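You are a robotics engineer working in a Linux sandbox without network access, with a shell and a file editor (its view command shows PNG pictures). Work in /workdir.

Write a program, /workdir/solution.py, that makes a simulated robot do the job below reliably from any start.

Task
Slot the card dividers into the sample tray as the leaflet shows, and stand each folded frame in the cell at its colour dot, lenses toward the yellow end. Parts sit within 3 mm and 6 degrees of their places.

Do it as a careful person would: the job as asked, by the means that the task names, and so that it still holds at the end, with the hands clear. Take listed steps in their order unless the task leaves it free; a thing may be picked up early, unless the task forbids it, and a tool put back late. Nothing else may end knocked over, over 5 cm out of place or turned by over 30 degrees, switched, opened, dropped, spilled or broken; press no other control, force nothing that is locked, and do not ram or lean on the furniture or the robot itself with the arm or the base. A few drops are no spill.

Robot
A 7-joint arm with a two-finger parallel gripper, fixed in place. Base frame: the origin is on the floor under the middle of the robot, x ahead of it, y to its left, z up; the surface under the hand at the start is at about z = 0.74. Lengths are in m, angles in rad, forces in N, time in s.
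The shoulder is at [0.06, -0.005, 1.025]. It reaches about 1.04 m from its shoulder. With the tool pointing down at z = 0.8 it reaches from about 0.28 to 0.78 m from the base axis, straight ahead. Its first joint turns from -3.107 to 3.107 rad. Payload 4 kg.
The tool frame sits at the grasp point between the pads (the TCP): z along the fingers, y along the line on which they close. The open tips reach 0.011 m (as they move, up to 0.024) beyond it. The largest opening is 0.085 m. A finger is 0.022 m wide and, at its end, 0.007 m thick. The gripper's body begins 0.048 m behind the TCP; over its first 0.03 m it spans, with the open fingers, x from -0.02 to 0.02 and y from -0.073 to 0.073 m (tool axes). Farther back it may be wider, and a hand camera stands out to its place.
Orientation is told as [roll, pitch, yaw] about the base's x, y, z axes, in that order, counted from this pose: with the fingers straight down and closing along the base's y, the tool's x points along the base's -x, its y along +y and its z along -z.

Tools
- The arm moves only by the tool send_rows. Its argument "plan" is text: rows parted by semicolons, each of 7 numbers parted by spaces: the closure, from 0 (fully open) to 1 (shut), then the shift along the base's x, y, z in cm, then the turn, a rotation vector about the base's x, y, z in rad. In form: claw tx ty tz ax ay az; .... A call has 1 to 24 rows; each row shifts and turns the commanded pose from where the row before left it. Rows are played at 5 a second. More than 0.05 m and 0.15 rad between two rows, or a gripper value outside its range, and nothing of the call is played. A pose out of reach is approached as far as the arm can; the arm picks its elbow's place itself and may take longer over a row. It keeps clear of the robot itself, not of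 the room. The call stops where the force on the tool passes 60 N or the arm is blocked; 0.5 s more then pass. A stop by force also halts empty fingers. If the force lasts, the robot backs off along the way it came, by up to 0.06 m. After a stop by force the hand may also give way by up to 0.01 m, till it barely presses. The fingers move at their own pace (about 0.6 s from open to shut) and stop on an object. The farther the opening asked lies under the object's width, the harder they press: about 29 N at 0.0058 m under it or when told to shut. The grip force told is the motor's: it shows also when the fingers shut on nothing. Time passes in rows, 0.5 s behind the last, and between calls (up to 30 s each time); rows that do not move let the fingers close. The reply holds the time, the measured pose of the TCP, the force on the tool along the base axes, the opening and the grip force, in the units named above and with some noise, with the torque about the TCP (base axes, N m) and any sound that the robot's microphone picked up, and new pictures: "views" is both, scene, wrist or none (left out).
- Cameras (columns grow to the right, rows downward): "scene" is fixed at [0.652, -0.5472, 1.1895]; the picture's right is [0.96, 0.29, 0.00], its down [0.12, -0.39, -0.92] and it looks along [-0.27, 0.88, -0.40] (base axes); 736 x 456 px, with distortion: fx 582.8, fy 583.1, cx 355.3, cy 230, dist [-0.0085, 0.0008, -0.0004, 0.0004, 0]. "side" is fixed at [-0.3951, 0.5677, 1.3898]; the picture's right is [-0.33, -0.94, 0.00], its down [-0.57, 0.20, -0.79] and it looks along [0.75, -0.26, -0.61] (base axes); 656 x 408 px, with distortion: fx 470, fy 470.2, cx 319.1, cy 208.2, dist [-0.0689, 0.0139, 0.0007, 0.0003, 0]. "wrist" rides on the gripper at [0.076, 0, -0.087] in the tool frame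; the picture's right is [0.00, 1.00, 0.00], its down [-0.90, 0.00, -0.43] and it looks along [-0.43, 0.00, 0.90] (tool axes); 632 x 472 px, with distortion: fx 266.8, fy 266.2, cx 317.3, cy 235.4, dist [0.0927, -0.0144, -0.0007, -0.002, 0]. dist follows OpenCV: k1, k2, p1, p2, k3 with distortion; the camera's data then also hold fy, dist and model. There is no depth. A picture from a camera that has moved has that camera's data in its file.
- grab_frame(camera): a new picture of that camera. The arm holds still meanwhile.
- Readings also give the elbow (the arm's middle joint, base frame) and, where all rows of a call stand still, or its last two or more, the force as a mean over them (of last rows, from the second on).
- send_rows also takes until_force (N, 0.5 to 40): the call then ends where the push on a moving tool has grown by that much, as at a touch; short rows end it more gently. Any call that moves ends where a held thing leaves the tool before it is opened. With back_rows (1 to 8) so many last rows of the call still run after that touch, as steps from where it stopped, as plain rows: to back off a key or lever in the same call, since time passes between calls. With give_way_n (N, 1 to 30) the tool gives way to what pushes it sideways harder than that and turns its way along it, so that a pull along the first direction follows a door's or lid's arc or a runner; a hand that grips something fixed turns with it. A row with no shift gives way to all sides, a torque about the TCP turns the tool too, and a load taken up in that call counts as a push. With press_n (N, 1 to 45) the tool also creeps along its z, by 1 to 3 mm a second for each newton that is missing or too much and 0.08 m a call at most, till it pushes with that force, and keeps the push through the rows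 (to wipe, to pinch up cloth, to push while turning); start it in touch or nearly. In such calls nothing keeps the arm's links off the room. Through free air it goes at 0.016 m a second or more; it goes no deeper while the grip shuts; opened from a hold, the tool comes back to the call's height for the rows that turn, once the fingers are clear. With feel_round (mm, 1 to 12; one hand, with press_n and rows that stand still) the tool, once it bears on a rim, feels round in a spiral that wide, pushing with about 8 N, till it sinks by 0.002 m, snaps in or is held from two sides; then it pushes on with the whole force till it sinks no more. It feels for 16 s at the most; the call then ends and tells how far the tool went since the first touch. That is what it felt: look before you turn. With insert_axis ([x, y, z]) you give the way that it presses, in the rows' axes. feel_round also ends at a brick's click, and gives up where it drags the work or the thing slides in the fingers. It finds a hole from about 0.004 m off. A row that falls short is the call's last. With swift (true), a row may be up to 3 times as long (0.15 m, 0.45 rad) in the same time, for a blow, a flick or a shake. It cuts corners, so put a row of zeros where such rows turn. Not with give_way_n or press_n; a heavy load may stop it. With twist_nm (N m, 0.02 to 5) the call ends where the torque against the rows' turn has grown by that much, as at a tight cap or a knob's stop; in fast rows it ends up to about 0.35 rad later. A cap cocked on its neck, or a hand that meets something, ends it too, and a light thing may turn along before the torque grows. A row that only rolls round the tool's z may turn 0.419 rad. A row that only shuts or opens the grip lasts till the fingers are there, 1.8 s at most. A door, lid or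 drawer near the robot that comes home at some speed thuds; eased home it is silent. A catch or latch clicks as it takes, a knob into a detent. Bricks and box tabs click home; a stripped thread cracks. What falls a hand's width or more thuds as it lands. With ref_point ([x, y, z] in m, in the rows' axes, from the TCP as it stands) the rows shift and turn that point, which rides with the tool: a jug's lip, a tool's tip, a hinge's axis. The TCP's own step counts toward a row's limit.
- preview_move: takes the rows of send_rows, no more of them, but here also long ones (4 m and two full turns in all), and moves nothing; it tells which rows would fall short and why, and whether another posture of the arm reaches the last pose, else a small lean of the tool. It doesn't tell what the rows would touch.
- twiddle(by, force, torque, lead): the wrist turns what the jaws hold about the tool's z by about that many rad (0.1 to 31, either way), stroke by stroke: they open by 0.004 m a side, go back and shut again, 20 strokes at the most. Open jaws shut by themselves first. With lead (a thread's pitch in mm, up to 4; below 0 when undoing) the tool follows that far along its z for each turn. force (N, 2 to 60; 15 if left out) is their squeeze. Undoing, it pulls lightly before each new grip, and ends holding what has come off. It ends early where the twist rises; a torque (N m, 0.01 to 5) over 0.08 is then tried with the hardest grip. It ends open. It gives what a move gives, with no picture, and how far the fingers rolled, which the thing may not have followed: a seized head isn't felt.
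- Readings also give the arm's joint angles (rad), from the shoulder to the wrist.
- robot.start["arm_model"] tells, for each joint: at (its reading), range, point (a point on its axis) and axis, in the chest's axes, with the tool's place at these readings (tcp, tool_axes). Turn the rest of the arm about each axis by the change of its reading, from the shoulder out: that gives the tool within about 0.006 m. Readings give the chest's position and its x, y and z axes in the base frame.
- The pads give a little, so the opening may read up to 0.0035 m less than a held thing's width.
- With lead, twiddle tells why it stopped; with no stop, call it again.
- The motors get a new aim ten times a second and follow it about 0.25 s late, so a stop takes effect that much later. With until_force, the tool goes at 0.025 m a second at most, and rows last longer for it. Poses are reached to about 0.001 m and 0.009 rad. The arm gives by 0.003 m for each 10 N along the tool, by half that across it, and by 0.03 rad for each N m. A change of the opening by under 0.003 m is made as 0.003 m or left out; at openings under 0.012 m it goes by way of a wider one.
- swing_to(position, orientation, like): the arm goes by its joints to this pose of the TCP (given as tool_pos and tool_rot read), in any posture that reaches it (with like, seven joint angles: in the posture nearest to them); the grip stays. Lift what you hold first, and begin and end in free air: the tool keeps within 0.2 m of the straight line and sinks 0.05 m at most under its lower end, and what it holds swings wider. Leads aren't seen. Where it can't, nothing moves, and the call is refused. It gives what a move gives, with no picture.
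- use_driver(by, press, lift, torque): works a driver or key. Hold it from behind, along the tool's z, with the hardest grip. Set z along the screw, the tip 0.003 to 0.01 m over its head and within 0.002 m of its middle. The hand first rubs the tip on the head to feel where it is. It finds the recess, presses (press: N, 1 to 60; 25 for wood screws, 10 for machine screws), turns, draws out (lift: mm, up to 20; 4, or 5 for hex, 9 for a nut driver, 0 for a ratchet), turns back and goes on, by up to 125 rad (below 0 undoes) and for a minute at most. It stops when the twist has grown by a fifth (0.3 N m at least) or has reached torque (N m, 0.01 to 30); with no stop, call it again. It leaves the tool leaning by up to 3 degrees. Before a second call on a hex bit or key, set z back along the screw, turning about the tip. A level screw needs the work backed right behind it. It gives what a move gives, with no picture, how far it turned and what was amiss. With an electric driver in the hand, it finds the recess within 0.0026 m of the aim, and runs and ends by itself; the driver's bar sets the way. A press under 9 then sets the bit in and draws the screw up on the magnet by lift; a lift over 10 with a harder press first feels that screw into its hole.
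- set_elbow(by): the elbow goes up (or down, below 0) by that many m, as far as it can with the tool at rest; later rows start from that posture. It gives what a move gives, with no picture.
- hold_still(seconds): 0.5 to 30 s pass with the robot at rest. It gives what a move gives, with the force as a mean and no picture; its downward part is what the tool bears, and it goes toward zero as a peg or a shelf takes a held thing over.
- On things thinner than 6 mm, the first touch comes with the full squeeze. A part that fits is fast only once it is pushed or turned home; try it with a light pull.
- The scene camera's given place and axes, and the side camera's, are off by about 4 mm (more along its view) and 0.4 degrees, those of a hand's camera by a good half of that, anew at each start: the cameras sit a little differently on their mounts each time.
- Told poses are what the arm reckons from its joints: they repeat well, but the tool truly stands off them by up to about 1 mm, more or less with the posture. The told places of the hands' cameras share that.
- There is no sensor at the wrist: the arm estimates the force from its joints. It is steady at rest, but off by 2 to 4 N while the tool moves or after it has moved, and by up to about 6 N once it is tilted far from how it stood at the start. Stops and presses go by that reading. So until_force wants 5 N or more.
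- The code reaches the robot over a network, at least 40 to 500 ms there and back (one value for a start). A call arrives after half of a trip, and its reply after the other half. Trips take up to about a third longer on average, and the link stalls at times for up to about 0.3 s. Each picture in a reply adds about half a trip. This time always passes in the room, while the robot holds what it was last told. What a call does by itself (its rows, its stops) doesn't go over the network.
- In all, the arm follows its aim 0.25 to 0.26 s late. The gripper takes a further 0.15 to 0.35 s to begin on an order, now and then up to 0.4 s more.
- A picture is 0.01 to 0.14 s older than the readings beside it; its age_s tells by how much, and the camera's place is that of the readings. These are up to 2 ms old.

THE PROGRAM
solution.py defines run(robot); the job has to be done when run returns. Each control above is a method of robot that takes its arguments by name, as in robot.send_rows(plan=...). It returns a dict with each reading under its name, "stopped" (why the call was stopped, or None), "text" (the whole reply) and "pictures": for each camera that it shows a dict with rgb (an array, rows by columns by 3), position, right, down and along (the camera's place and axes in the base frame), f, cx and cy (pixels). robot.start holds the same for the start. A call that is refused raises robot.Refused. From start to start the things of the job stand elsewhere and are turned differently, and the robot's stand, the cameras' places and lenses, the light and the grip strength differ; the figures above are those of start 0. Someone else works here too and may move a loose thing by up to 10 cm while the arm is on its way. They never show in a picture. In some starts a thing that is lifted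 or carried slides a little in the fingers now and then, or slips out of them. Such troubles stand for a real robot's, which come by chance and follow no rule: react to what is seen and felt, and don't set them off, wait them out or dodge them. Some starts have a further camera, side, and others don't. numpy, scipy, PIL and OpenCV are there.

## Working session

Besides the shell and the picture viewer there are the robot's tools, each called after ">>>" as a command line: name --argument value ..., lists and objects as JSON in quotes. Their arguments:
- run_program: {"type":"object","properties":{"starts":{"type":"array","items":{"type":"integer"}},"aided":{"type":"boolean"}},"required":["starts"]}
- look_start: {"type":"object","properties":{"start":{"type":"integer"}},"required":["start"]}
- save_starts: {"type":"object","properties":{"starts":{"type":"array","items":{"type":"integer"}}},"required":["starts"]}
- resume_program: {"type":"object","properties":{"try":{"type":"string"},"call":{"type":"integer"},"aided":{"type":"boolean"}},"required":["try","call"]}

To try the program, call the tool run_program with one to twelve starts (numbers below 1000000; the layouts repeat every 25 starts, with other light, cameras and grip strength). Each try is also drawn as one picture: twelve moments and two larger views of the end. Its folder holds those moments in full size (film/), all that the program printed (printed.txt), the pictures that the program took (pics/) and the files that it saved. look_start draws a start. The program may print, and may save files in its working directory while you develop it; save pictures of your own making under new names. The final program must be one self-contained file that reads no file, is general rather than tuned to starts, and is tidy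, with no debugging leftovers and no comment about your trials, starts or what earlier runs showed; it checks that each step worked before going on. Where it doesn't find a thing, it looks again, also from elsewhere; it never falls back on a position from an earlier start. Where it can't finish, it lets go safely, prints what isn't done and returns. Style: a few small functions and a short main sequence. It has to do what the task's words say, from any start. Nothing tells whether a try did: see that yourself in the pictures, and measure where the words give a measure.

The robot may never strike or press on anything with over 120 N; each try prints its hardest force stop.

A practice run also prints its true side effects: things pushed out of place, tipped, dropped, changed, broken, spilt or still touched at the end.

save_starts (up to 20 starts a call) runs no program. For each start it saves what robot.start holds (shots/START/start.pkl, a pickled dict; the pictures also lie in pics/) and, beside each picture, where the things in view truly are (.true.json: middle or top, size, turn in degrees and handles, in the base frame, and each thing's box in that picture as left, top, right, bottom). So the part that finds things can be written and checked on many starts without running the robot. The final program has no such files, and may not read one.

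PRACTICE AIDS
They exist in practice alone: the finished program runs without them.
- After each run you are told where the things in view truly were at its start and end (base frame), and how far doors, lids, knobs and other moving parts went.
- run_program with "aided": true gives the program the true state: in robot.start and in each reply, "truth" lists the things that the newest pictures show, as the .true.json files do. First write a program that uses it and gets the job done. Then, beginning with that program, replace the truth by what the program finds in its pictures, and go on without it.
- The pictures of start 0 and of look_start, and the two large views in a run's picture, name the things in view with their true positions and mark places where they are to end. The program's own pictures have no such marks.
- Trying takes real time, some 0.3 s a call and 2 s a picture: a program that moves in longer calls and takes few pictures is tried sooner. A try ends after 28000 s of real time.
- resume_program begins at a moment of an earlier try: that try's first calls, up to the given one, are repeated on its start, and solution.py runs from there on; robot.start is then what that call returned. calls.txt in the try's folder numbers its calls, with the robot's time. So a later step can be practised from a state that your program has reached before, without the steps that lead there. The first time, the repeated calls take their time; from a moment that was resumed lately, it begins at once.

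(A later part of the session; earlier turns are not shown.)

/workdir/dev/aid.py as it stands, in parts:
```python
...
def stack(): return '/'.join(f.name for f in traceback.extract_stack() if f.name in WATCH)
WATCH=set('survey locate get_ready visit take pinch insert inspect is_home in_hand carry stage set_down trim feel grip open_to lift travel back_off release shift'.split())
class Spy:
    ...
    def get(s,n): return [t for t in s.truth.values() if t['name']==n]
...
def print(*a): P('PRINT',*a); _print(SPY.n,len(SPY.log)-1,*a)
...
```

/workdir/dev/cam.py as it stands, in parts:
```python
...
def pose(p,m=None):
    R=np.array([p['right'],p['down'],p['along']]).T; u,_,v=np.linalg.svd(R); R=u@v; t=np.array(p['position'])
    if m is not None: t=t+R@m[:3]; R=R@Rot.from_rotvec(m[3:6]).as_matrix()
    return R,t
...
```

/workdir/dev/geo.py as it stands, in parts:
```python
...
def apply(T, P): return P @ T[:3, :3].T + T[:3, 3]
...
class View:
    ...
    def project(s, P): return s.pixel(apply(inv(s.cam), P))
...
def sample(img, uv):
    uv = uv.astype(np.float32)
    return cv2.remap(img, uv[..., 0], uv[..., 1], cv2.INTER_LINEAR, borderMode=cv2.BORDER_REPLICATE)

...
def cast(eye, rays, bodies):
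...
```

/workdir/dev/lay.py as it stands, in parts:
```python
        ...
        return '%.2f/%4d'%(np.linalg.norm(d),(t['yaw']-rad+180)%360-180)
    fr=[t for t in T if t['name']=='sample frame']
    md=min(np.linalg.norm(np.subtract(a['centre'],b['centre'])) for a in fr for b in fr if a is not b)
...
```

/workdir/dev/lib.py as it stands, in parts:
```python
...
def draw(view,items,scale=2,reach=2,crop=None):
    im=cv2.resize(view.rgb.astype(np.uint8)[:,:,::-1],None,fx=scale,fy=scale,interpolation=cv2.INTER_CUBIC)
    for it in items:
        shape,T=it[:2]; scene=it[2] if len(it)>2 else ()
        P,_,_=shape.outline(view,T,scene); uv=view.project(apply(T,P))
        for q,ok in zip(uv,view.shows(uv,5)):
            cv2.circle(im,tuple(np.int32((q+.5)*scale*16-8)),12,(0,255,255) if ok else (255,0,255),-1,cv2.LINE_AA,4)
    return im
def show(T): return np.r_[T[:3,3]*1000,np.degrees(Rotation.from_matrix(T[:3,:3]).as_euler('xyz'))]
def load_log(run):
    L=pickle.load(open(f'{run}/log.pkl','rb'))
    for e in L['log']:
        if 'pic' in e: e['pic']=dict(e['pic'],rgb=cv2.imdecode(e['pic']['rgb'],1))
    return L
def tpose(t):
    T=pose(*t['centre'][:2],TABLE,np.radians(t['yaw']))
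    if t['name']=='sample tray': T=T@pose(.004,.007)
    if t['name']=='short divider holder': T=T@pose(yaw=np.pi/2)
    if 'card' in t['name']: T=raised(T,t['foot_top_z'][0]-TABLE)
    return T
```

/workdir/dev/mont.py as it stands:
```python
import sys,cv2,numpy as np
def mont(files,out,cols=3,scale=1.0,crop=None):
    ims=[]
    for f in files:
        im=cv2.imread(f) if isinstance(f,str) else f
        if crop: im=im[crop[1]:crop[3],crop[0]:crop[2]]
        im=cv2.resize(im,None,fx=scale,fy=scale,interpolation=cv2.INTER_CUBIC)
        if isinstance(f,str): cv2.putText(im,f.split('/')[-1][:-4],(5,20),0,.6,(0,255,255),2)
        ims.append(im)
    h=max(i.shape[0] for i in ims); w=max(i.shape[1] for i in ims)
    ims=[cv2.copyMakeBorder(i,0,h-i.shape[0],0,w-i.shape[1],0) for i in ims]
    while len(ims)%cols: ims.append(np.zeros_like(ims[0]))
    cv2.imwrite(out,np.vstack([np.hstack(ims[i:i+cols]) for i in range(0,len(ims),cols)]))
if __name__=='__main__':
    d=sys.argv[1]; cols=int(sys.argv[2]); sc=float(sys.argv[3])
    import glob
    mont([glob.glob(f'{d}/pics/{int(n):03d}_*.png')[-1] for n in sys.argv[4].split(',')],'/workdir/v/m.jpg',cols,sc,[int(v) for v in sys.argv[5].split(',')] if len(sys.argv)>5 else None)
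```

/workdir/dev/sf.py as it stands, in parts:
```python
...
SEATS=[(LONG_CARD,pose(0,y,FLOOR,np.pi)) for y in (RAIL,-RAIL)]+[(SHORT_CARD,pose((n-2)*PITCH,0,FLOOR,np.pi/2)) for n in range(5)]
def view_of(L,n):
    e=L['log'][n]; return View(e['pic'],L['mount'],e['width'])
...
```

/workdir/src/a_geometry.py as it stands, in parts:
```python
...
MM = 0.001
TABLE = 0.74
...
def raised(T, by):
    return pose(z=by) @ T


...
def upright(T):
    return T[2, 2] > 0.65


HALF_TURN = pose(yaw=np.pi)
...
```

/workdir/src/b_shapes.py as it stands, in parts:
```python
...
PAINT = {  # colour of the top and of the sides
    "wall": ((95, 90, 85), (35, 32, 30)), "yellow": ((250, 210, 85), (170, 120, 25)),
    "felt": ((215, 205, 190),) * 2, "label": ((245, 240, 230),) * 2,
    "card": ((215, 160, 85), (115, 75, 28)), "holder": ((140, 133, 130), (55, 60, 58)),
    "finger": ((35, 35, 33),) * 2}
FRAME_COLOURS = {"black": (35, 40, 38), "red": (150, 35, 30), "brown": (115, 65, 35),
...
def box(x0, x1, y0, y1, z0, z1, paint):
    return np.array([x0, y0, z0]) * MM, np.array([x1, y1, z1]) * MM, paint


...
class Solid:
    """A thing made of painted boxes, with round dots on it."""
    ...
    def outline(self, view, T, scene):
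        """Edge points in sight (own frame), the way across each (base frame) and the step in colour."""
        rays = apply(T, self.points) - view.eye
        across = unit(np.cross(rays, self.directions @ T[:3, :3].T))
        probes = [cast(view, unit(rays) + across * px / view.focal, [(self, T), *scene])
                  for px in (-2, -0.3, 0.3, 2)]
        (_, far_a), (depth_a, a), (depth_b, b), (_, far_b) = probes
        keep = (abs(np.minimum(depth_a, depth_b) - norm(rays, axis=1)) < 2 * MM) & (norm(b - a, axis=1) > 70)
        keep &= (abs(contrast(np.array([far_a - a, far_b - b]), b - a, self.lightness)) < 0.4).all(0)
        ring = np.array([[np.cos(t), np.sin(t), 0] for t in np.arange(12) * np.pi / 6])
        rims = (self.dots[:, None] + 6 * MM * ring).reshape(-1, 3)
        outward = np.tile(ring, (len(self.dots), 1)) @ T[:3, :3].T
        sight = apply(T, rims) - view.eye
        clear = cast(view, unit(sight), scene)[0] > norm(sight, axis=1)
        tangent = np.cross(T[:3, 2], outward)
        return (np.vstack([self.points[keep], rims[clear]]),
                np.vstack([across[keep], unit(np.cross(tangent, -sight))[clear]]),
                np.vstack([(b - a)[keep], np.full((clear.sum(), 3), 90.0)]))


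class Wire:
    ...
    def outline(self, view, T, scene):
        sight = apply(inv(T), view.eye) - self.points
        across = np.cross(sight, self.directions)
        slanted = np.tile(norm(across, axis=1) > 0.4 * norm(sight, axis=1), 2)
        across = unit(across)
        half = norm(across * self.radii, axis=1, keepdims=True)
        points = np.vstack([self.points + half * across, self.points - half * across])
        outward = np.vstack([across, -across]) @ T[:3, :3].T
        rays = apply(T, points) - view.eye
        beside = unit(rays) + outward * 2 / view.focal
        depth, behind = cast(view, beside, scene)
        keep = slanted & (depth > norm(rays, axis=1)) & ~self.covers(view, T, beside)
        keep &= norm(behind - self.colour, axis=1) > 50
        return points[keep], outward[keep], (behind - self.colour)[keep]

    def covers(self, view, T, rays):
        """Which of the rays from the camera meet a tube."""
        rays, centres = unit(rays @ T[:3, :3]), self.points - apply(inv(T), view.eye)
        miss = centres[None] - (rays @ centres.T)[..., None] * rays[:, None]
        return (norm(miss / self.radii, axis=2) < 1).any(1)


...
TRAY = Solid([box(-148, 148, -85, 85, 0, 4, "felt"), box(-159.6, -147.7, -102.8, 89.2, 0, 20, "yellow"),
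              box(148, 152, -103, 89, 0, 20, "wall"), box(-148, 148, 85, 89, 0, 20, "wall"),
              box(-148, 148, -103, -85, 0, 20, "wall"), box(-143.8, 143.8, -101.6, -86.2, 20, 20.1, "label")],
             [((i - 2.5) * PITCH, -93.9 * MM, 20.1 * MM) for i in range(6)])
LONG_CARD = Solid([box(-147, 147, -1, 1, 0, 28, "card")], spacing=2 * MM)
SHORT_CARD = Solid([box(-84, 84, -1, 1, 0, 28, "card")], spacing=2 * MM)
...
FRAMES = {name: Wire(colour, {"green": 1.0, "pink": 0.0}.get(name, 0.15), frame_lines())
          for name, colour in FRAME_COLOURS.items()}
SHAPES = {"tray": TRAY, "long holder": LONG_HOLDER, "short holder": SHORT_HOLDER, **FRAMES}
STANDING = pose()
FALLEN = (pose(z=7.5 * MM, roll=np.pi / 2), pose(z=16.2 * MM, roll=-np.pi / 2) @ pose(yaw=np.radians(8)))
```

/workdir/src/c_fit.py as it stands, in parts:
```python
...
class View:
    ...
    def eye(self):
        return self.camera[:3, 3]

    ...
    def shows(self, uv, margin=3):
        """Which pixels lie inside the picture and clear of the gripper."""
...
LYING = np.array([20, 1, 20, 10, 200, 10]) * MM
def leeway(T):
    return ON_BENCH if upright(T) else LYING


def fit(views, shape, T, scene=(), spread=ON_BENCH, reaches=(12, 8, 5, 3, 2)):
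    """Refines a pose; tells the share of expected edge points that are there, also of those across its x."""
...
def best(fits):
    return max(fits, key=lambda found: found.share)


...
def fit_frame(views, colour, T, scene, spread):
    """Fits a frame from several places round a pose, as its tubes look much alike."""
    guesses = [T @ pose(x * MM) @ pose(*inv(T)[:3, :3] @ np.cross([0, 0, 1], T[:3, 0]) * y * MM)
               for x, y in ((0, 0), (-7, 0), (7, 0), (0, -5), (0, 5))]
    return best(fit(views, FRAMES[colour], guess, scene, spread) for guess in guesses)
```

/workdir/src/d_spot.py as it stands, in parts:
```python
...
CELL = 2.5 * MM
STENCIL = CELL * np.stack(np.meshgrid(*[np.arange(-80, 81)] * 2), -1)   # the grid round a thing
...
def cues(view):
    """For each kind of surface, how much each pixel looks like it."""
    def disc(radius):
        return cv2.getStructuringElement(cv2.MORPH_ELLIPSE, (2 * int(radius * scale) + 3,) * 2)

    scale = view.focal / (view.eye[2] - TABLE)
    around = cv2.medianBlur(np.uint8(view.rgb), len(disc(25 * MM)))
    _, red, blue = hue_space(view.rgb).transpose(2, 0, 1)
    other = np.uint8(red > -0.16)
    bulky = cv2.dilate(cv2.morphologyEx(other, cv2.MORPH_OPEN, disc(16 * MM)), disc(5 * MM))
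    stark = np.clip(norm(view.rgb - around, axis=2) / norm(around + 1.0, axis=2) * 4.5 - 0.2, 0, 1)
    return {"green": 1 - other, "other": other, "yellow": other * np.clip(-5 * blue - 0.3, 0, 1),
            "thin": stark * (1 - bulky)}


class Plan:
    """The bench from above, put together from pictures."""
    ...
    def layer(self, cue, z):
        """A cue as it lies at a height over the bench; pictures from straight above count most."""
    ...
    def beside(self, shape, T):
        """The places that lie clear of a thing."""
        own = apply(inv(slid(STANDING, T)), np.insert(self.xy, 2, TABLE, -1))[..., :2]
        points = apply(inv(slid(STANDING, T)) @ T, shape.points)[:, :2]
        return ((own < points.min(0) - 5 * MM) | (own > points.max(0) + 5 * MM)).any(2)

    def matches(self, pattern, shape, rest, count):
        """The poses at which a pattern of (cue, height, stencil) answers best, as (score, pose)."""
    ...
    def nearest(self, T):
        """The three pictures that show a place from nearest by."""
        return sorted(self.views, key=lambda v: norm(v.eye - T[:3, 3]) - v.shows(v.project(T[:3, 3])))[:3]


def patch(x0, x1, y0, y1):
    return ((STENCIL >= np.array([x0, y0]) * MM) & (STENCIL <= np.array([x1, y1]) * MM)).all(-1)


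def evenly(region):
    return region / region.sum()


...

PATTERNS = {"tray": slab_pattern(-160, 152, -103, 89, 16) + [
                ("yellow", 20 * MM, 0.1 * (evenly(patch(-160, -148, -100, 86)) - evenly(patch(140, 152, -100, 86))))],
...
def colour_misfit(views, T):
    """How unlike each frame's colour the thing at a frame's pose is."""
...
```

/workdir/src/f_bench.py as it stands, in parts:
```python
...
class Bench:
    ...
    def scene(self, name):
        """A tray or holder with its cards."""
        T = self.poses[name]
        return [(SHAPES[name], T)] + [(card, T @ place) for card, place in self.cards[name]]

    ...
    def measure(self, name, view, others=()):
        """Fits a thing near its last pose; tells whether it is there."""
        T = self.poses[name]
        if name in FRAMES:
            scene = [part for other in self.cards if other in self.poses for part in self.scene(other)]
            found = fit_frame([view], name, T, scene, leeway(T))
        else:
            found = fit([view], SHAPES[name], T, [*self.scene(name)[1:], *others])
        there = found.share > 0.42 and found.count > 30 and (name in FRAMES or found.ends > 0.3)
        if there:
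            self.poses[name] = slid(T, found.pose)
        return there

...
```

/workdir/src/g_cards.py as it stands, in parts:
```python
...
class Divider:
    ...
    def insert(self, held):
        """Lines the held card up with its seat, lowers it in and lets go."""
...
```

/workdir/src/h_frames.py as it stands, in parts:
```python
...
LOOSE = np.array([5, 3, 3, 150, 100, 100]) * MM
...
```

View /workdir/v/m.jpg

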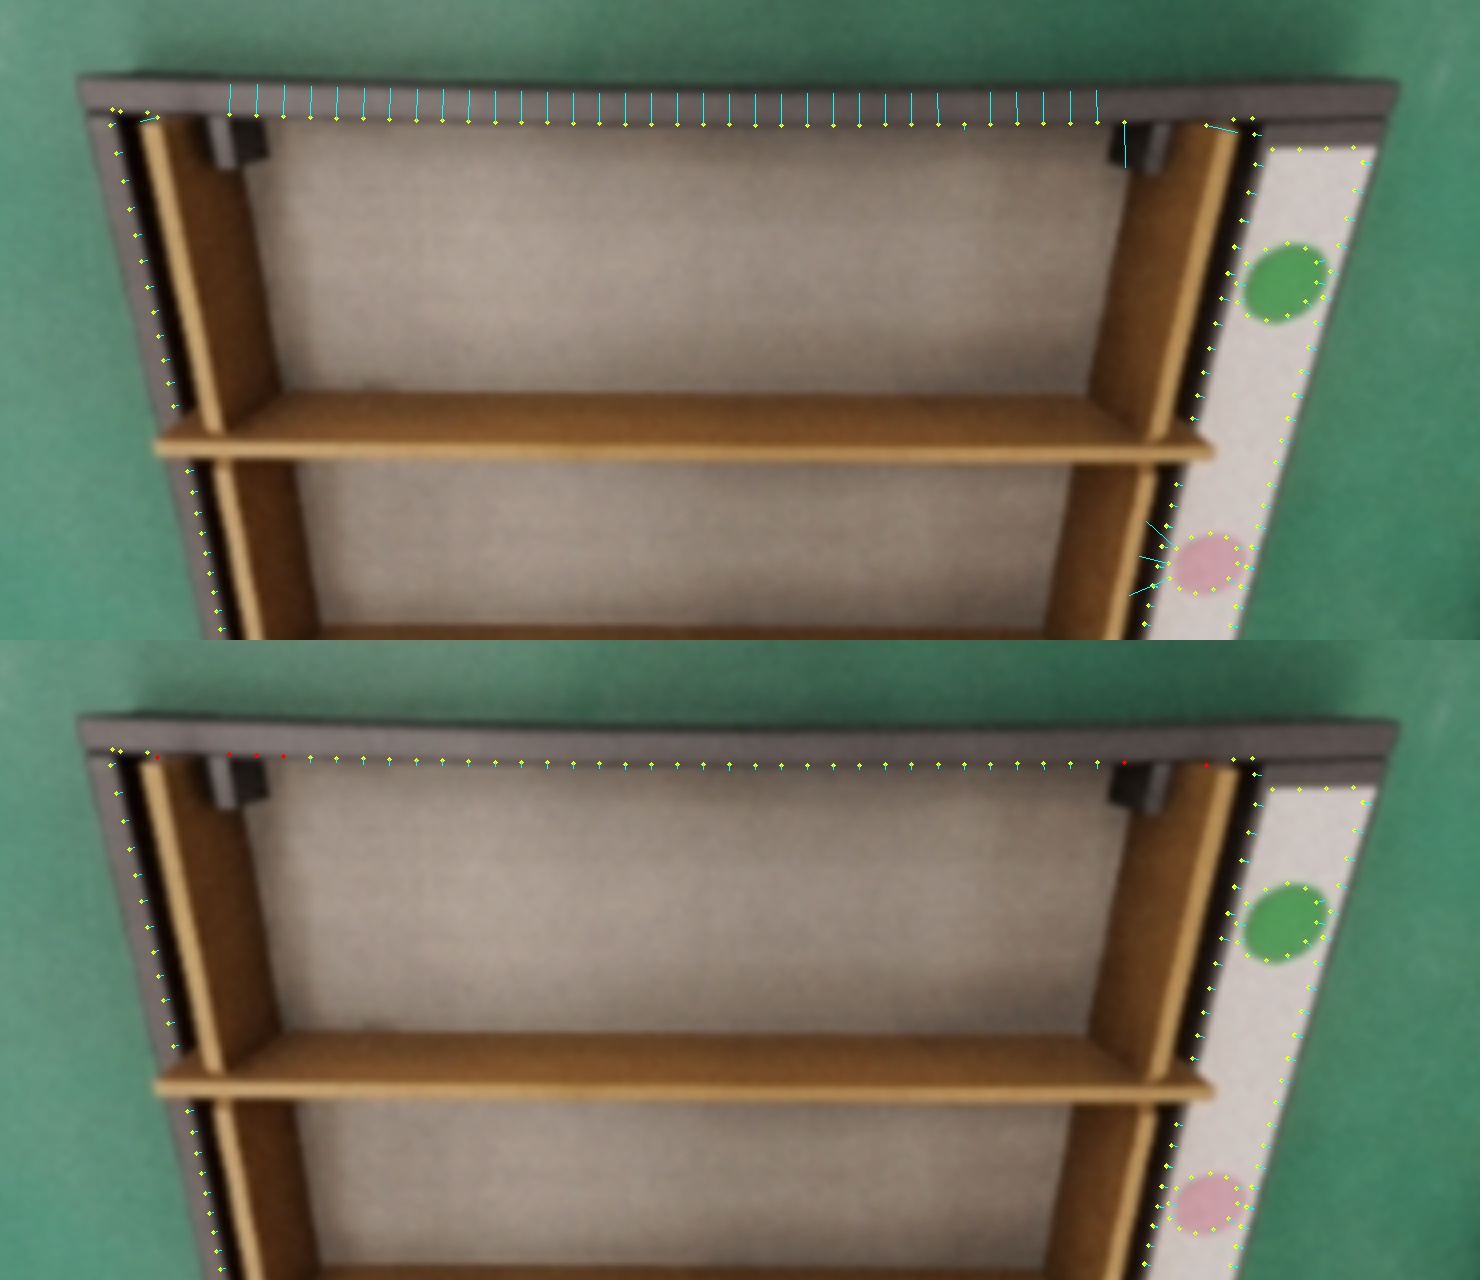

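```bash
cd /workdir/dev; cat > t_tray.py <<'E'
from sf import *
import lib
src=open('/workdir/src/b_shapes.py').read()
def setthr(t):
    ns=dict(vars(lib)); exec(src.replace('norm(b - a, axis=1) > 70','norm(b - a, axis=1) > %d'%t),ns)
    type(TRAY).outline=ns['Solid'].outline
cases=[]
for run in sorted(glob.glob('/workdir/runs/01[234]_*')):
    L=load_log(run); c=[]
    for n,e in enumerate(L['log']):
        for nm,T0,T,share,ends,count in e.get('fits',[]):
            if nm=='tray' and 'get_ready' not in e['tag']:
                sc=[]
                for t in e['truth']:
                    if 'card' in t['name']:
                        P=tpose(t); card=LONG_CARD if 'long' in t['name'] else SHORT_CARD
                        loc=inv(T)@P
                        seat=min([s for k,s in SEATS if k is card],key=lambda s:norm((s-loc)[:3,3]))
                        if norm((seat-loc)[:3,3])<.008: sc.append((card,'s',seat))
                        elif P[2,3]>TABLE+.015: sc.append((card,'h',P))
                c.append((n,e['tag'],view_of(L,n),T,sc))
    if not c: continue
    ref=np.median([show(x[3]) for x in c],0); ref=pose(*ref[:2]*MM,TABLE,np.radians(ref[5]))
    if '014' in run: ref=L['log'][22]['fits'][0][1]
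    cases+=[(run[-11:],ref,*x) for x in c]
print(len(cases))
rng=np.random.default_rng(0)
offs=[pose(*rng.normal(0,.0007,2)) for c in cases]
for thr in (70,60):
    setthr(thr)
    res={k:[] for k in ('wide','narrow','best')}
    for (run,ref,n,tag,v,T,sc),o in zip(cases,offs):
        T0=ref@o; scene=[(c,ref@p if k=='s' else p) for c,k,p in sc]
        a=fit([v],TRAY,T0,scene); b=fit([v],TRAY,T0,scene,reaches=(3,2,2))
        for k,f in (('wide',a),('narrow',b),('best',best([a,b]))): res[k].append([*show(inv(ref)@f.pose)[[0,1,5]],f.share,f.ends])
    for k,r in res.items():
        r=np.array(r); print(thr,k,'rms',np.sqrt((r[:,:3]**2).mean(0)),'max',abs(r[:,:3]).max(0),'share',np.percentile(r[:,3],(0,5,50)),'ends',np.percentile(r[:,4],(0,5,50)))
        print('   ',[(cases[i][0],cases[i][2],cases[i][3][-14:],r[i].round(1).tolist()) for i in np.flatnonzero(abs(r[:,:2]).max(1)>1.5)])
E
time python3 t_tray.py
```

```text
170
70 wide rms [0.49 0.5  0.06] max [4.18 1.87 0.44] share [0.68 0.74 0.9 ] ends [0.54 0.64 0.93]
    [('012_start15', 76, 'carry/visit', [0.0, -1.8, 0.0, 0.8, 0.8]), ('012_start16', 26, 'insert', [-0.3, 1.7, 0.1, 0.7, 1.0]), ('012_start16', 71, '/is_home/visit', [-0.1, -1.7, 0.4, 0.9, 0.8]), ('012_start16', 72, '/is_home/visit', [-0.6, -1.9, 0.0, 0.8, 0.7]), ('012_start16', 73, '/is_home/visit', [-1.1, -1.8, -0.0, 0.8, 0.6]), ('014_start15', 22, '/is_home/visit', [4.2, -0.9, -0.1, 0.8, 0.6])]
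70 narrow rms [0.38 0.49 0.07] max [1.47 1.84 0.44] share [0.46 0.72 0.9 ] ends [0.27 0.63 0.93]
    [('012_start15', 76, 'carry/visit', [0.0, -1.8, 0.0, 0.8, 0.8]), ('012_start16', 71, '/is_home/visit', [-0.1, -1.7, 0.4, 0.9, 0.8]), ('012_start16', 73, '/is_home/visit', [-1.1, -1.8, -0.0, 0.8, 0.6])]
70 best rms [0.37 0.49 0.06] max [1.08 1.82 0.44] share [0.68 0.74 0.91] ends [0.54 0.65 0.93]
    [('012_start15', 76, 'carry/visit', [0.0, -1.8, 0.0, 0.8, 0.8]), ('012_start16', 26, 'insert', [-0.3, 1.7, 0.1, 0.7, 1.0]), ('012_start16', 71, '/is_home/visit', [-0.1, -1.7, 0.4, 0.9, 0.8]), ('012_start16', 73, '/is_home/visit', [-1.1, -1.8, -0.0, 0.8, 0.6])]
60 wide rms [0.48 0.5  0.06] max [4.2  1.69 0.42] share [0.64 0.74 0.89] ends [0.4  0.58 0.9 ]
    [('012_start16', 26, 'insert', [-0.1, 1.7, 0.0, 0.8, 1.0]), ('012_start16', 71, '/is_home/visit', [-0.0, -1.7, 0.4, 0.9, 0.9]), ('012_start16', 72, '/is_home/visit', [-0.5, -1.7, 0.1, 0.8, 0.7]), ('012_start16', 73, '/is_home/visit', [-1.0, -1.7, 0.0, 0.7, 0.6]), ('014_start15', 22, '/is_home/visit', [4.2, -0.9, -0.0, 0.8, 0.6])]
60 narrow rms [0.38 0.47 0.07] max [1.52 1.8  0.42] share [0.34 0.65 0.89] ends [0.25 0.51 0.9 ]
    [('012_start16', 50, 'carry/visit', [0.5, 1.5, 0.1, 0.8, 0.8]), ('012_start16', 71, '/is_home/visit', [-0.0, -1.6, 0.4, 0.9, 0.8]), ('012_start16', 73, '/is_home/visit', [-1.1, -1.8, -0.0, 0.8, 0.5]), ('012_start21', 40, 'insert', [1.5, 0.4, -0.0, 0.5, 0.2])]
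60 best rms [0.36 0.5  0.06] max [1.14 1.8  0.42] share [0.64 0.75 0.89] ends [0.4  0.6  0.91]
    [('012_start16', 26, 'insert', [-0.1, 1.7, 0.0, 0.8, 1.0]), ('012_start16', 71, '/is_home/visit', [-0.0, -1.7, 0.4, 0.9, 0.9]), ('012_start16', 73, '/is_home/visit', [-1.1, -1.8, -0.0, 0.8, 0.5])]
real	0m49.032s
user	0m47.088s
sys	0m0.858s
```

```bash
cd /workdir; python3 - <<'E'
p='src/f_bench.py'; s=open(p).read()
s=s.replace("""            found = fit([view], SHAPES[name], T, [*self.scene(name)[1:], *others])
""","""            scene = [*self.scene(name)[1:], *others]
            found = best([fit([view], SHAPES[name], T, scene), fit([view], SHAPES[name], T, scene, reaches=(3, 2, 2))])
""")
open(p,'w').write(s)
p='src/b_shapes.py'; s=open(p).read()
s=s.replace('''    "finger": ((35, 35, 33),) * 2}''','''    "lens": ((88, 92, 80),) * 2, "finger": ((35, 35, 33),) * 2}''')
s=s.replace('''        depth, behind = cast(view, beside, scene)
        keep = slanted & (depth > norm(rays, axis=1)) &''','''        depth, behind = cast(view, beside, [(LENSES, T), *scene])
        keep = slanted & (depth > norm(rays, axis=1) - 4 * MM) &''')
s=s.replace('''LONG_CARD = Solid(''','''LENSES = Solid([box(x - 24, x + 24, -2.6, -2.4, 4.3, 38.3, "lens") for x in (-34.6, 34.6)])
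LONG_CARD = Solid(''')
open(p,'w').write(s)
E
cd dev; cat > t_lens.py <<'E'
from sf import *
import lib
def fpose(t):
    T=raised(tpose(t),t['foot_top_z'][0]-TABLE)
    return T@pose(0,.0213)@FALLEN[0] if t['tilt']>80 else T
cases=[]
for run in sorted(glob.glob('/workdir/runs/01[234]_*')):
    L=load_log(run)
    for n,e in enumerate(L['log']):
        top=None
        for f in e.get('fits',[]):
            if f[0] in FRAMES and 'get_ready' not in e['tag'] and 'locate' not in e['tag'] and f[3]>(top[3] if top else .3): top=f
        if top:
            tr=[f[2] for f in e['fits'] if f[0]=='tray']
            sc=[(TRAY,tr[0])]+[(c,tr[0]@p) for c,p in SEATS] if tr else []
            kind='lying' if not upright(top[2]) else 'home' if 'is_home' in e['tag'] else 'carry' if 'carry' in e['tag'] else 'stand' if 'visit' in e['tag'] else 'lift'
            cases.append((kind,run[-11:],n,top[0],view_of(L,n),top[1],top[2],sc))
boxes=LENSES.boxes
for on in (0,1):
    LENSES.boxes=boxes if on else []
    R={}
    for kind,run,n,c,v,T0,T,sc in cases:
        f=fit_frame([v],c,T0,sc,LOOSE if kind in('carry','lift') else leeway(T0))
        R.setdefault(kind,[]).append([f.share,*show(inv(T)@f.pose)])
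        if abs(R[kind][-1][1])>1.5 or kind=='lying' or f.share<.5: print('  ',kind,run,n,c,np.array(R[kind][-1]))
    for k,r in R.items():
        r=np.array(r); print(on,k,len(r),'share',np.percentile(r[:,0],(0,10,50)),'rms',np.sqrt((r[:,1:]**2).mean(0)))
E
time python3 t_lens.py
```

```text
   stand 012_start21 90 green [ 0.62 -1.73  0.28  0.41 -0.06 -0.01 -0.45]
   carry 012_start21 92 green [ 0.8  -2.73  0.25  1.16  0.13 -1.28 -0.01]
   lying 014_start15 21 green [ 0.34  0.    0.    0.    0.    0.   -0.  ]
0 stand 32 share [0.57 0.7  0.82] rms [0.31 0.05 0.08 0.01 0.   0.08]
0 lift 26 share [0.82 0.89 0.95] rms [0.01 0.   0.01 0.   0.01 0.  ]
0 carry 26 share [0.76 0.78 0.84] rms [0.54 0.05 0.26 0.03 0.32 0.01]
0 home 49 share [0.61 0.67 0.72] rms [0.11 0.02 0.05 0.   0.   0.02]
0 lying 1 share [0.34 0.34 0.34] rms [0. 0. 0. 0. 0. 0.]
   stand 012_start21 90 green [ 0.67 -1.55  0.26  0.48 -0.07 -0.01 -0.47]
   carry 012_start21 92 green [ 0.8  -2.72  0.22  1.18  0.08 -1.3  -0.02]
   lying 014_start15 21 green [ 0.42  0.6  -0.5  -0.63 -0.88 -1.5   0.64]
1 stand 32 share [0.65 0.7  0.87] rms [0.29 0.09 0.14 0.03 0.01 0.1 ]
1 lift 26 share [0.82 0.89 0.96] rms [0.08 0.08 0.16 0.17 0.14 0.03]
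1 carry 26 share [0.77 0.8  0.85] rms [0.55 0.05 0.28 0.05 0.35 0.01]
1 home 49 share [0.63 0.73 0.79] rms [0.24 0.05 0.12 0.03 0.01 0.11]
1 lying 1 share [0.42 0.42 0.42] rms [0.6  0.5  0.63 0.88 1.5  0.64]
real	1m31.362s
user	2m56.600s
sys	0m0.561s
```

```bash
cd /workdir/dev; cat > t_ly.py <<'E'
from sf import *
def fpose(t):
    T=raised(tpose(t),t['foot_top_z'][0]-TABLE)
    return T@pose(0,.0213)@FALLEN[0] if t['tilt']>80 else T
P={'black':(.638,.218),'brown':(.829,.11),'blue':(.64,.007),'pink':(.705,.361),'green':(.563,.087)}
ims=[]
for run in ('013','014'):
    L=load_log(glob.glob(f'/workdir/runs/{run}*')[0])
    for n,e in enumerate(L['log']):
        v=view_of(L,n)
        if v.eye[2]>1.0: continue
        for t in e['truth']:
            if t['name']=='sample frame' and t['tilt']>80:
                T=fpose(t); uv=v.project(apply(T,FRAMES['black'].points))
                if v.shows(uv).mean()<.7 or norm(T[:3,3]-v.eye)>.25: continue
                c=min(P,key=lambda c:norm(np.subtract(P[c],t['centre'][:2])))
                f=fit_frame([v],c,T,(),LYING); print(run,n,c,'%.2f %d'%(f.share,f.count),show(inv(T)@f.pose))
                im=draw(v,[(FRAMES[c],f.pose)],4); m=np.clip(np.int32(uv[v.shows(uv)].mean(0)*4),[400,280],[632*4-400,472*4-280])
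                im=im[m[1]-280:m[1]+280,m[0]-400:m[0]+400].copy(); cv2.putText(im,f'{run} {n} {f.share:.2f}',(5,20),0,.6,(0,255,255),2); ims.append(im)
mont(ims[-6:],'/workdir/v/m.jpg',2)
E
time python3 t_ly.py
```

```text
013 14 black 0.69 279 [ 0.94 -1.09  0.51  0.13  0.39  0.31]
013 18 brown 0.82 317 [-0.67 -0.93  0.55 -0.02  0.11 -0.01]
013 20 blue 0.83 384 [ 0.62 -0.65 -1.04  0.19  0.39  0.21]
013 23 blue 0.65 218 [ 0.94  0.13 -1.77  0.04  0.37  0.14]
013 24 blue 0.64 176 [ 2.07 -0.01 -1.23  0.71 -0.17 -0.03]
013 24 green 0.55 222 [-0.14 -1.98 -1.1  -0.14 -0.39 -0.01]
014 21 green 0.42 179 [1.38 1.34 1.62 0.76 0.04 0.21]
real	0m3.720s
user	0m6.272s
sys	0m0.189s
```

View /workdir/v/m.jpg

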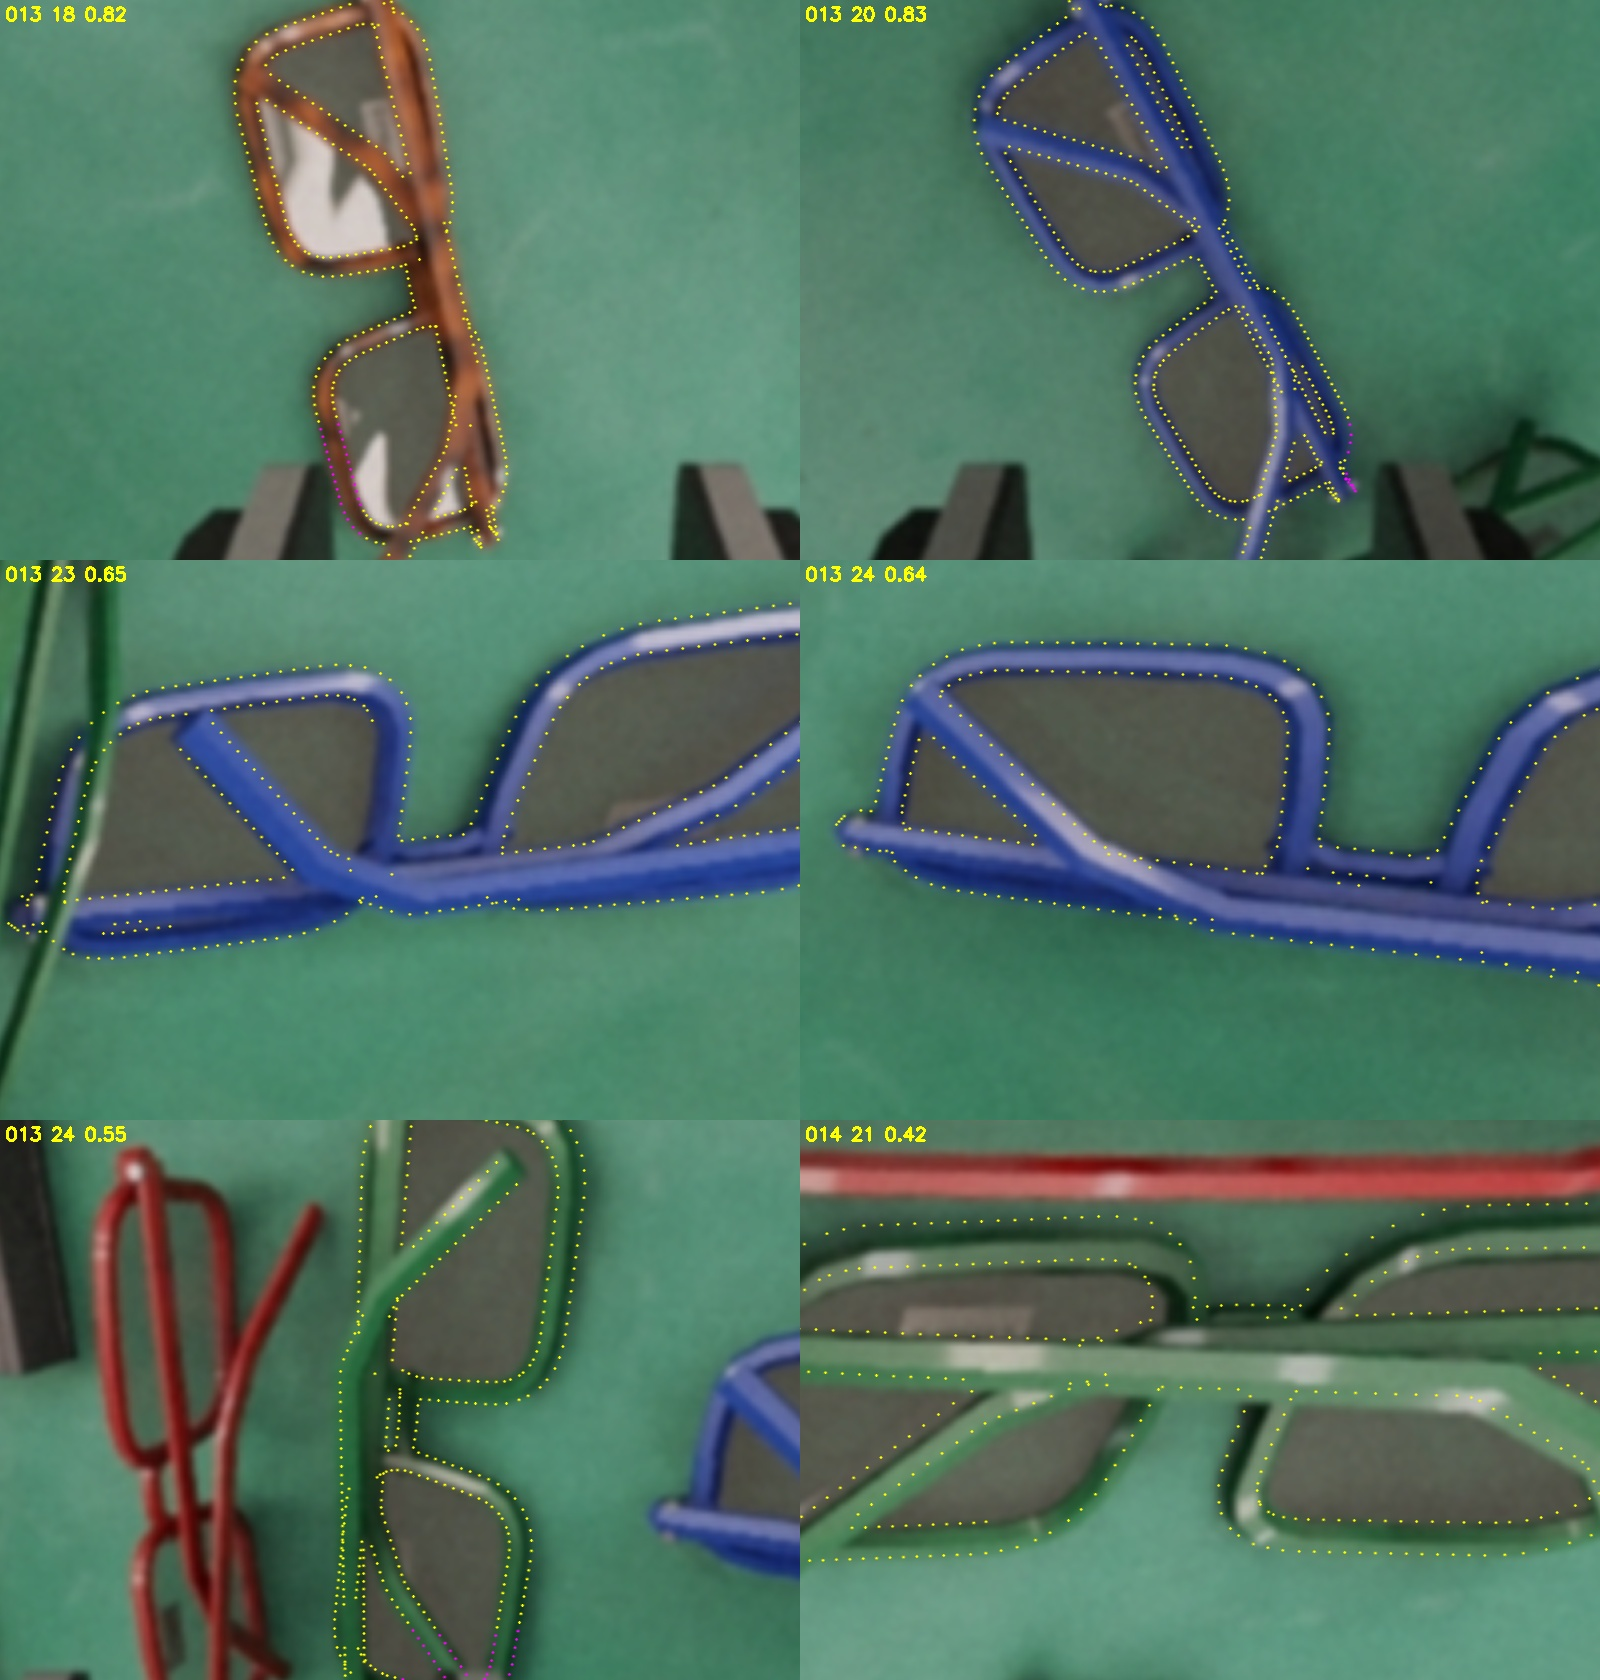

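```bash
cd /workdir; python3 - <<'E'
p='src/b_shapes.py'; s=open(p).read()
old=s[s.index("        keep &= norm(behind - self.colour, axis=1) > 50"):s.index("    def covers")]
s=s.replace(old,'''        step = behind - self.colour
        step -= step.mean(1, keepdims=True) * (behind == PAINT["lens"][0]).all(1, keepdims=True)    # by hue alone
        keep &= norm(step, axis=1) > 30
        return points[keep], outward[keep], step[keep]

''')
s=s.replace('''FALLEN = (pose(z=7.5 * MM, roll=np.pi / 2), pose(z=16.2 * MM, roll=-np.pi / 2) @ pose(yaw=np.radians(8)))''',
'''FACE_DOWN = pose(0, 21.3 * MM, 6.6 * MM, roll=np.pi / 2)
FACE_UP = pose(0, -21.3 * MM, 16.2 * MM, roll=-np.pi / 2) @ pose(yaw=np.radians(8))''')
open(p,'w').write(s)
p='src/d_spot.py'; s=open(p).read()
s=s.replace('''PATTERNS = {''','''def lens_pattern(z):
    """Two grey lenses that lie flat, with bare bench between them and round them."""
    lenses = patch(-55, -14, -13, 13) | patch(14, 55, -13, 13)
    ring = patch(-85, 85, -38, 38) & ~patch(-70, 70, -26, 26)
    return [("grey", z, evenly(lenses) - 0.5 * evenly(ring) - 0.5 * evenly(patch(-3, 3, -15, 15)))]


PATTERNS = {''')
s=s.replace('''            "thin": stark * (1 - bulky)}''','''            "grey": other * (red < 0.2) * (blue > -0.3), "thin": stark * (1 - bulky)}''')
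open(p,'w').write(s)
E
sed -i 's/@pose(0,.0213)@FALLEN\[0\]/@FACE_DOWN/' dev/*.py; sed -i 's/T@pose(0,.0213)@FALLEN\[0\]/T@FACE_DOWN/' dev/aid.py; grep -n FALLEN dev/*.py src/*.py; cd dev; python3 t_ly.py; cat > t_lysp.py <<'E'
from sf import *
P={'black':(.638,.218),'brown':(.829,.11),'blue':(.64,.007),'pink':(.705,.361),'green':(.563,.087)}
L=load_log('/workdir/runs/014_start15'); ims=[]
for a in (13,23,31,39):
    views=[view_of(L,n) for n in range(a,a+8)]
    plan=Plan(views)
    for k in ('tray','long holder','short holder'): plan.free&=plan.beside(SHAPES[k],L['poses'][k])
    ims.append(cv2.cvtColor(np.uint8(plan.layer('grey',4*MM)*200+plan.free*50),cv2.COLOR_GRAY2BGR))
    print(a)
    for score,T in plan.matches(lens_pattern(4*MM),FRAMES['black'],FACE_DOWN,9):
        C=T@inv(FACE_DOWN); c=min(P,key=lambda c:norm(P[c]-C[:2,3])); d=norm(P[c]-C[:2,3])
        vs=plan.nearest(T); out=[]
        for flip in (np.eye(4),HALF_TURN):
          for rest in (FACE_DOWN,FACE_UP):
            G=C@flip@rest; col=list(FRAMES)[colour_misfit(vs,G).argmin()]; f=fit(vs,FRAMES[col],G,(),LYING,(4,3,2)); out.append('%s %.2f'%(col,f.share))
        print('  %.2f'%score,c if d<.02 else '-', '%.0f'%(d*1000),out)
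mont(ims,'/workdir/v/m.jpg',2)
E
time python3 t_lysp.py
```

```text
dev/x_drop.py:16:    print({k: show(T) for k, T in spot(bench.views, (STANDING, *FALLEN)).items()})
src/f_bench.py:41:                self.poses = spot(self.views, (STANDING, *FALLEN) if name in FRAMES else ()) | self.poses
src/h_frames.py:34:    return Grip(inv(T) @ leaned(min((T @ hand for hand in hands), key=effort), TIP - 8 * MM), 16 * MM, FALLEN[0])
013 14 black 0.85 156 [ 1.71  0.24  0.41  0.28  0.19 -0.02]
013 18 brown 0.81 311 [-0.61 -0.2   0.56 -0.08  0.09 -0.07]
013 20 blue 0.83 390 [ 0.52 -0.06 -1.04  0.1   0.38  0.1 ]
013 23 blue 0.65 220 [ 1.07  0.75 -1.72 -0.07  0.36  0.14]
013 24 blue 0.67 184 [ 2.06  0.62 -1.16  0.66 -0.17 -0.07]
013 24 green 0.72 290 [-0.32 -0.02 -1.11 -0.17 -0.39 -0.42]
014 21 green 0.59 249 [-1.    0.92  0.42 -0.63  0.08  0.08]
13
  0.91 black 5 ['black 0.76', 'black 0.43', 'black 0.51', 'black 0.43']
  0.87 blue 4 ['blue 0.40', 'blue 0.41', 'blue 0.83', 'blue 0.27']
  0.80 brown 1 ['brown 0.39', 'brown 0.24', 'brown 0.73', 'brown 0.42']
  0.78 pink 2 ['pink 0.59', 'pink 0.31', 'pink 0.32', 'pink 0.28']
  0.73 - 45 ['brown 0.08', 'brown 0.13', 'brown 0.08', 'pink 0.10']
  0.73 - 80 ['pink 0.12', 'pink 0.09', 'pink 0.08', 'pink 0.16']
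  0.72 - 50 ['pink 0.07', 'pink 0.06', 'pink 0.09', 'pink 0.08']
  0.68 - 219 ['black 0.11', 'black 0.08', 'black 0.13', 'black 0.15']
  0.65 - 34 ['pink 0.07', 'pink 0.05', 'pink 0.04', 'pink 0.04']
23
  0.91 black 5 ['black 0.79', 'black 0.43', 'black 0.53', 'black 0.45']
  0.86 blue 6 ['blue 0.28', 'blue 0.37', 'blue 0.84', 'blue 0.24']
  0.78 pink 2 ['pink 0.57', 'pink 0.32', 'pink 0.33', 'pink 0.32']
  0.78 brown 2 ['brown 0.37', 'brown 0.24', 'brown 0.73', 'brown 0.28']
  0.74 - 44 ['brown 0.09', 'brown 0.12', 'brown 0.09', 'pink 0.10']
  0.73 - 81 ['pink 0.10', 'pink 0.10', 'pink 0.09', 'pink 0.17']
  0.72 - 50 ['pink 0.08', 'pink 0.07', 'pink 0.09', 'pink 0.08']
  0.69 - 223 ['black 0.13', 'black 0.14', 'black 0.12', 'black 0.12']
  0.66 - 34 ['pink 0.06', 'brown 0.07', 'pink 0.05', 'pink 0.04']
31
  0.88 black 5 ['black 0.59', 'black 0.30', 'black 0.75', 'black 0.19']
  0.87 blue 4 ['blue 0.49', 'blue 0.41', 'blue 0.88', 'blue 0.34']
  0.76 pink 2 ['pink 0.59', 'pink 0.31', 'pink 0.32', 'pink 0.31']
  0.75 - 78 ['pink 0.14', 'pink 0.15', 'pink 0.13', 'pink 0.09']
  0.73 brown 1 ['brown 0.70', 'brown 0.32', 'brown 0.41', 'brown 0.25']
  0.71 - 50 ['pink 0.07', 'pink 0.05', 'pink 0.04', 'pink 0.05']
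  0.70 - 52 ['brown 0.09', 'brown 0.09', 'brown 0.08', 'brown 0.08']
  0.67 - 225 ['black 0.13', 'black 0.06', 'black 0.08', 'black 0.06']
  0.66 - 71 ['pink 0.07', 'pink 0.03', 'pink 0.03', 'pink 0.06']
39
  0.88 black 5 ['black 0.36', 'black 0.35', 'black 0.57', 'black 0.28']
  0.82 blue 6 ['blue 0.42', 'blue 0.37', 'blue 0.88', 'blue 0.21']
  0.73 - 48 ['brown 0.06', 'brown 0.07', 'brown 0.04', 'brown 0.07']
  0.71 - 49 ['pink 0.03', 'pink 0.03', 'pink 0.02', 'pink 0.05']
  0.68 - 227 ['black 0.15', 'black 0.11', 'black 0.18', 'black 0.14']
  0.67 - 78 ['black 0.21', 'black 0.10', 'black 0.14', 'black 0.21']
  0.64 - 204 ['black 0.17', 'black 0.18', 'black 0.18', 'black 0.12']
  0.63 - 68 ['pink 0.04', 'pink 0.03', 'pink 0.02', 'pink 0.03']
  0.63 - 349 ['black 0.17', 'black 0.13', 'black 0.14', 'black 0.16']
real	0m25.588s
user	0m40.303s
sys	0m1.370s
```

View /workdir/v/m.jpg

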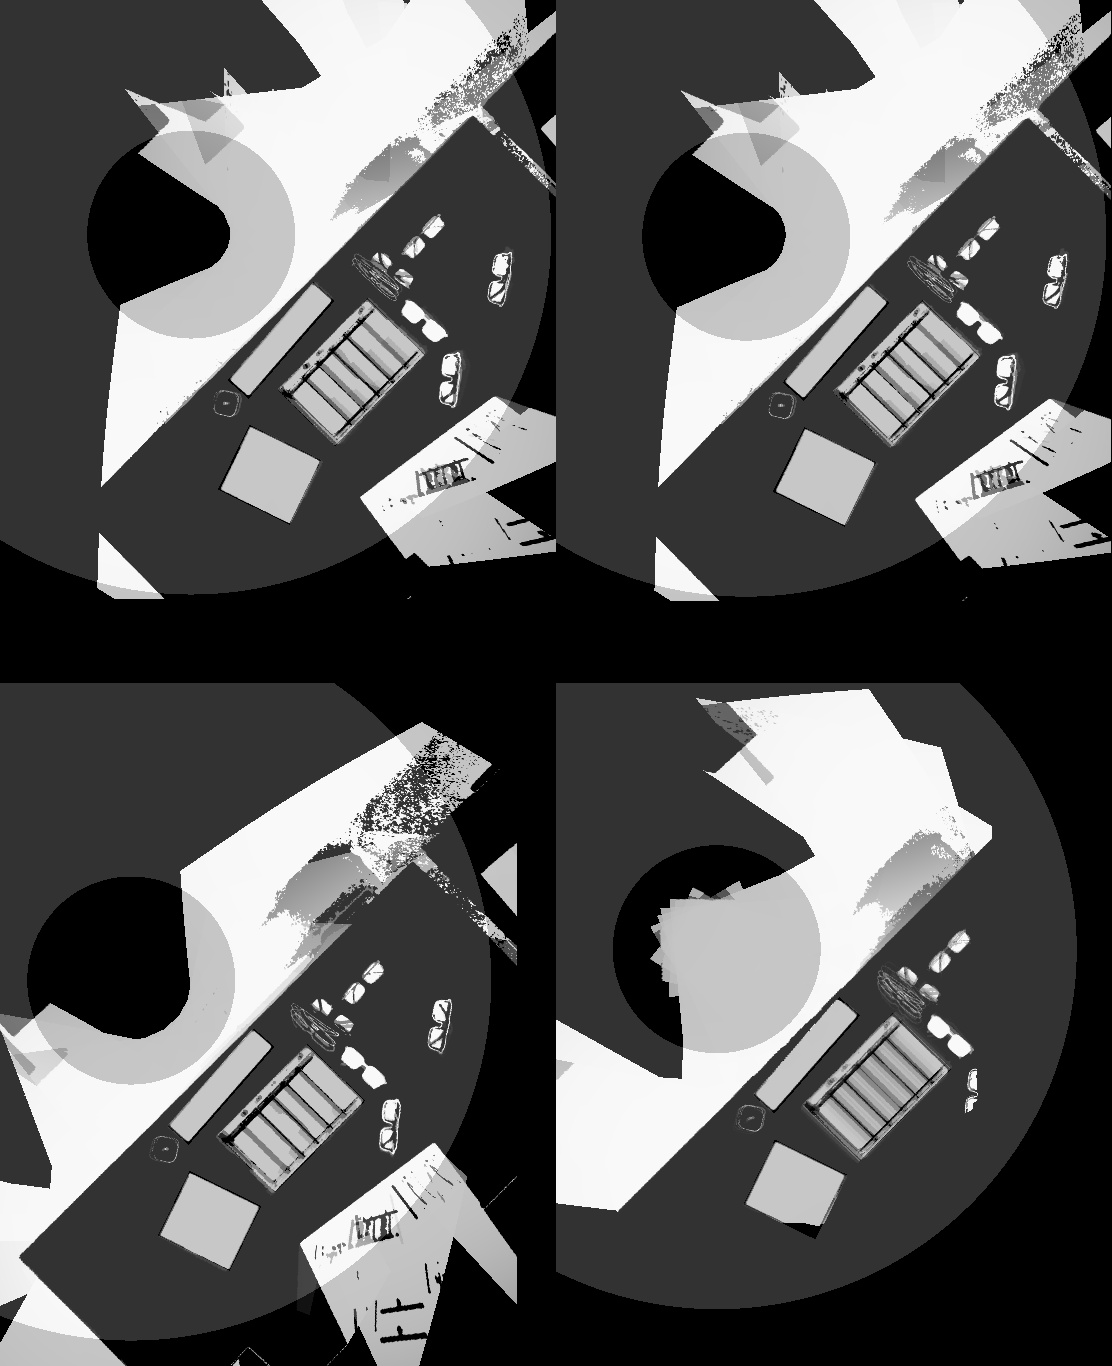

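```bash
cd /workdir/dev; cat > t_x.py <<'E'
from sf import *
L=load_log('/workdir/runs/014_start15')
views=[view_of(L,n) for n in range(13,21)]
plan=Plan(views); lay=plan.layer('grey',4*MM); print(lay.max())
for k in ('tray','long holder','short holder'): plan.free&=plan.beside(SHAPES[k],L['poses'][k])
st=lens_pattern(4*MM)[0][2]; print(st.sum(),st[st>0].sum(),st[80,40:121:2]*1000)
for score,T in plan.matches(lens_pattern(4*MM),FRAMES['black'],FACE_DOWN,14):
    C=T@inv(FACE_DOWN); w=apply(C,np.insert(STENCIL,2,0,-1))[...,:2]; ij=(w-plan.xy[0,0])/CELL
    print(score,show(C),(sample(lay,ij)*st).sum())
E
python3 t_x.py
```

```text
0.9986352
-2.7755575615628914e-17 1.0 [  0.     0.     0.    -0.53  -0.53  -0.53   0.     0.     0.     2.67   2.67   2.67   2.67   2.67   2.67   2.67   2.67   2.67   0.     0.   -12.82   0.     0.     2.67   2.67   2.67   2.67   2.67
   2.67   2.67   2.67   2.67   0.     0.     0.    -0.53  -0.53  -0.53   0.     0.     0.  ]
0.9133481 [635.84 222.47 740.     0.     0.    40.  ] 0.9120882976525058
0.8723898 [643.34   9.97 740.     0.     0.   132.  ] 0.872386930568954
0.7965908 [828.34 109.97 740.     0.     0.   -80.  ] 0.7963663118233943
0.7772924 [703.34 362.47 740.     0.     0.    96.  ] 0.7771675643963167
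0.73458254 [635.84 262.47 740.     0.     0.   -32.  ] 0.734893990617367
0.72727436 [688.34 279.97 740.     0.     0.    64.  ] 0.727972281038265
0.72272766 [588.34 219.97 740.     0.     0.   132.  ] 0.7235031518007268
0.6838677 [ 348.34  129.97  740.      0.      0.   -136.  ] 0.6876281337403576
0.64842224 [608.34 234.97 740.     0.     0.   -76.  ] 0.6484915764978065
0.64283884 [605.84 152.47 740.     0.     0.    80.  ] 0.6426114328086295
0.6349975 [283.34 204.97 740.     0.     0.    40.  ] 0.6348028131499102
0.63267666 [300.84 184.97 740.     0.     0.    40.  ] 0.6325761034644188
0.6311177 [570.84 202.47 740.     0.     0.   160.  ] 0.6310545863527229
0.63107586 [265.84 222.47 740.     0.     0.    40.  ] 0.6310656695522926
```

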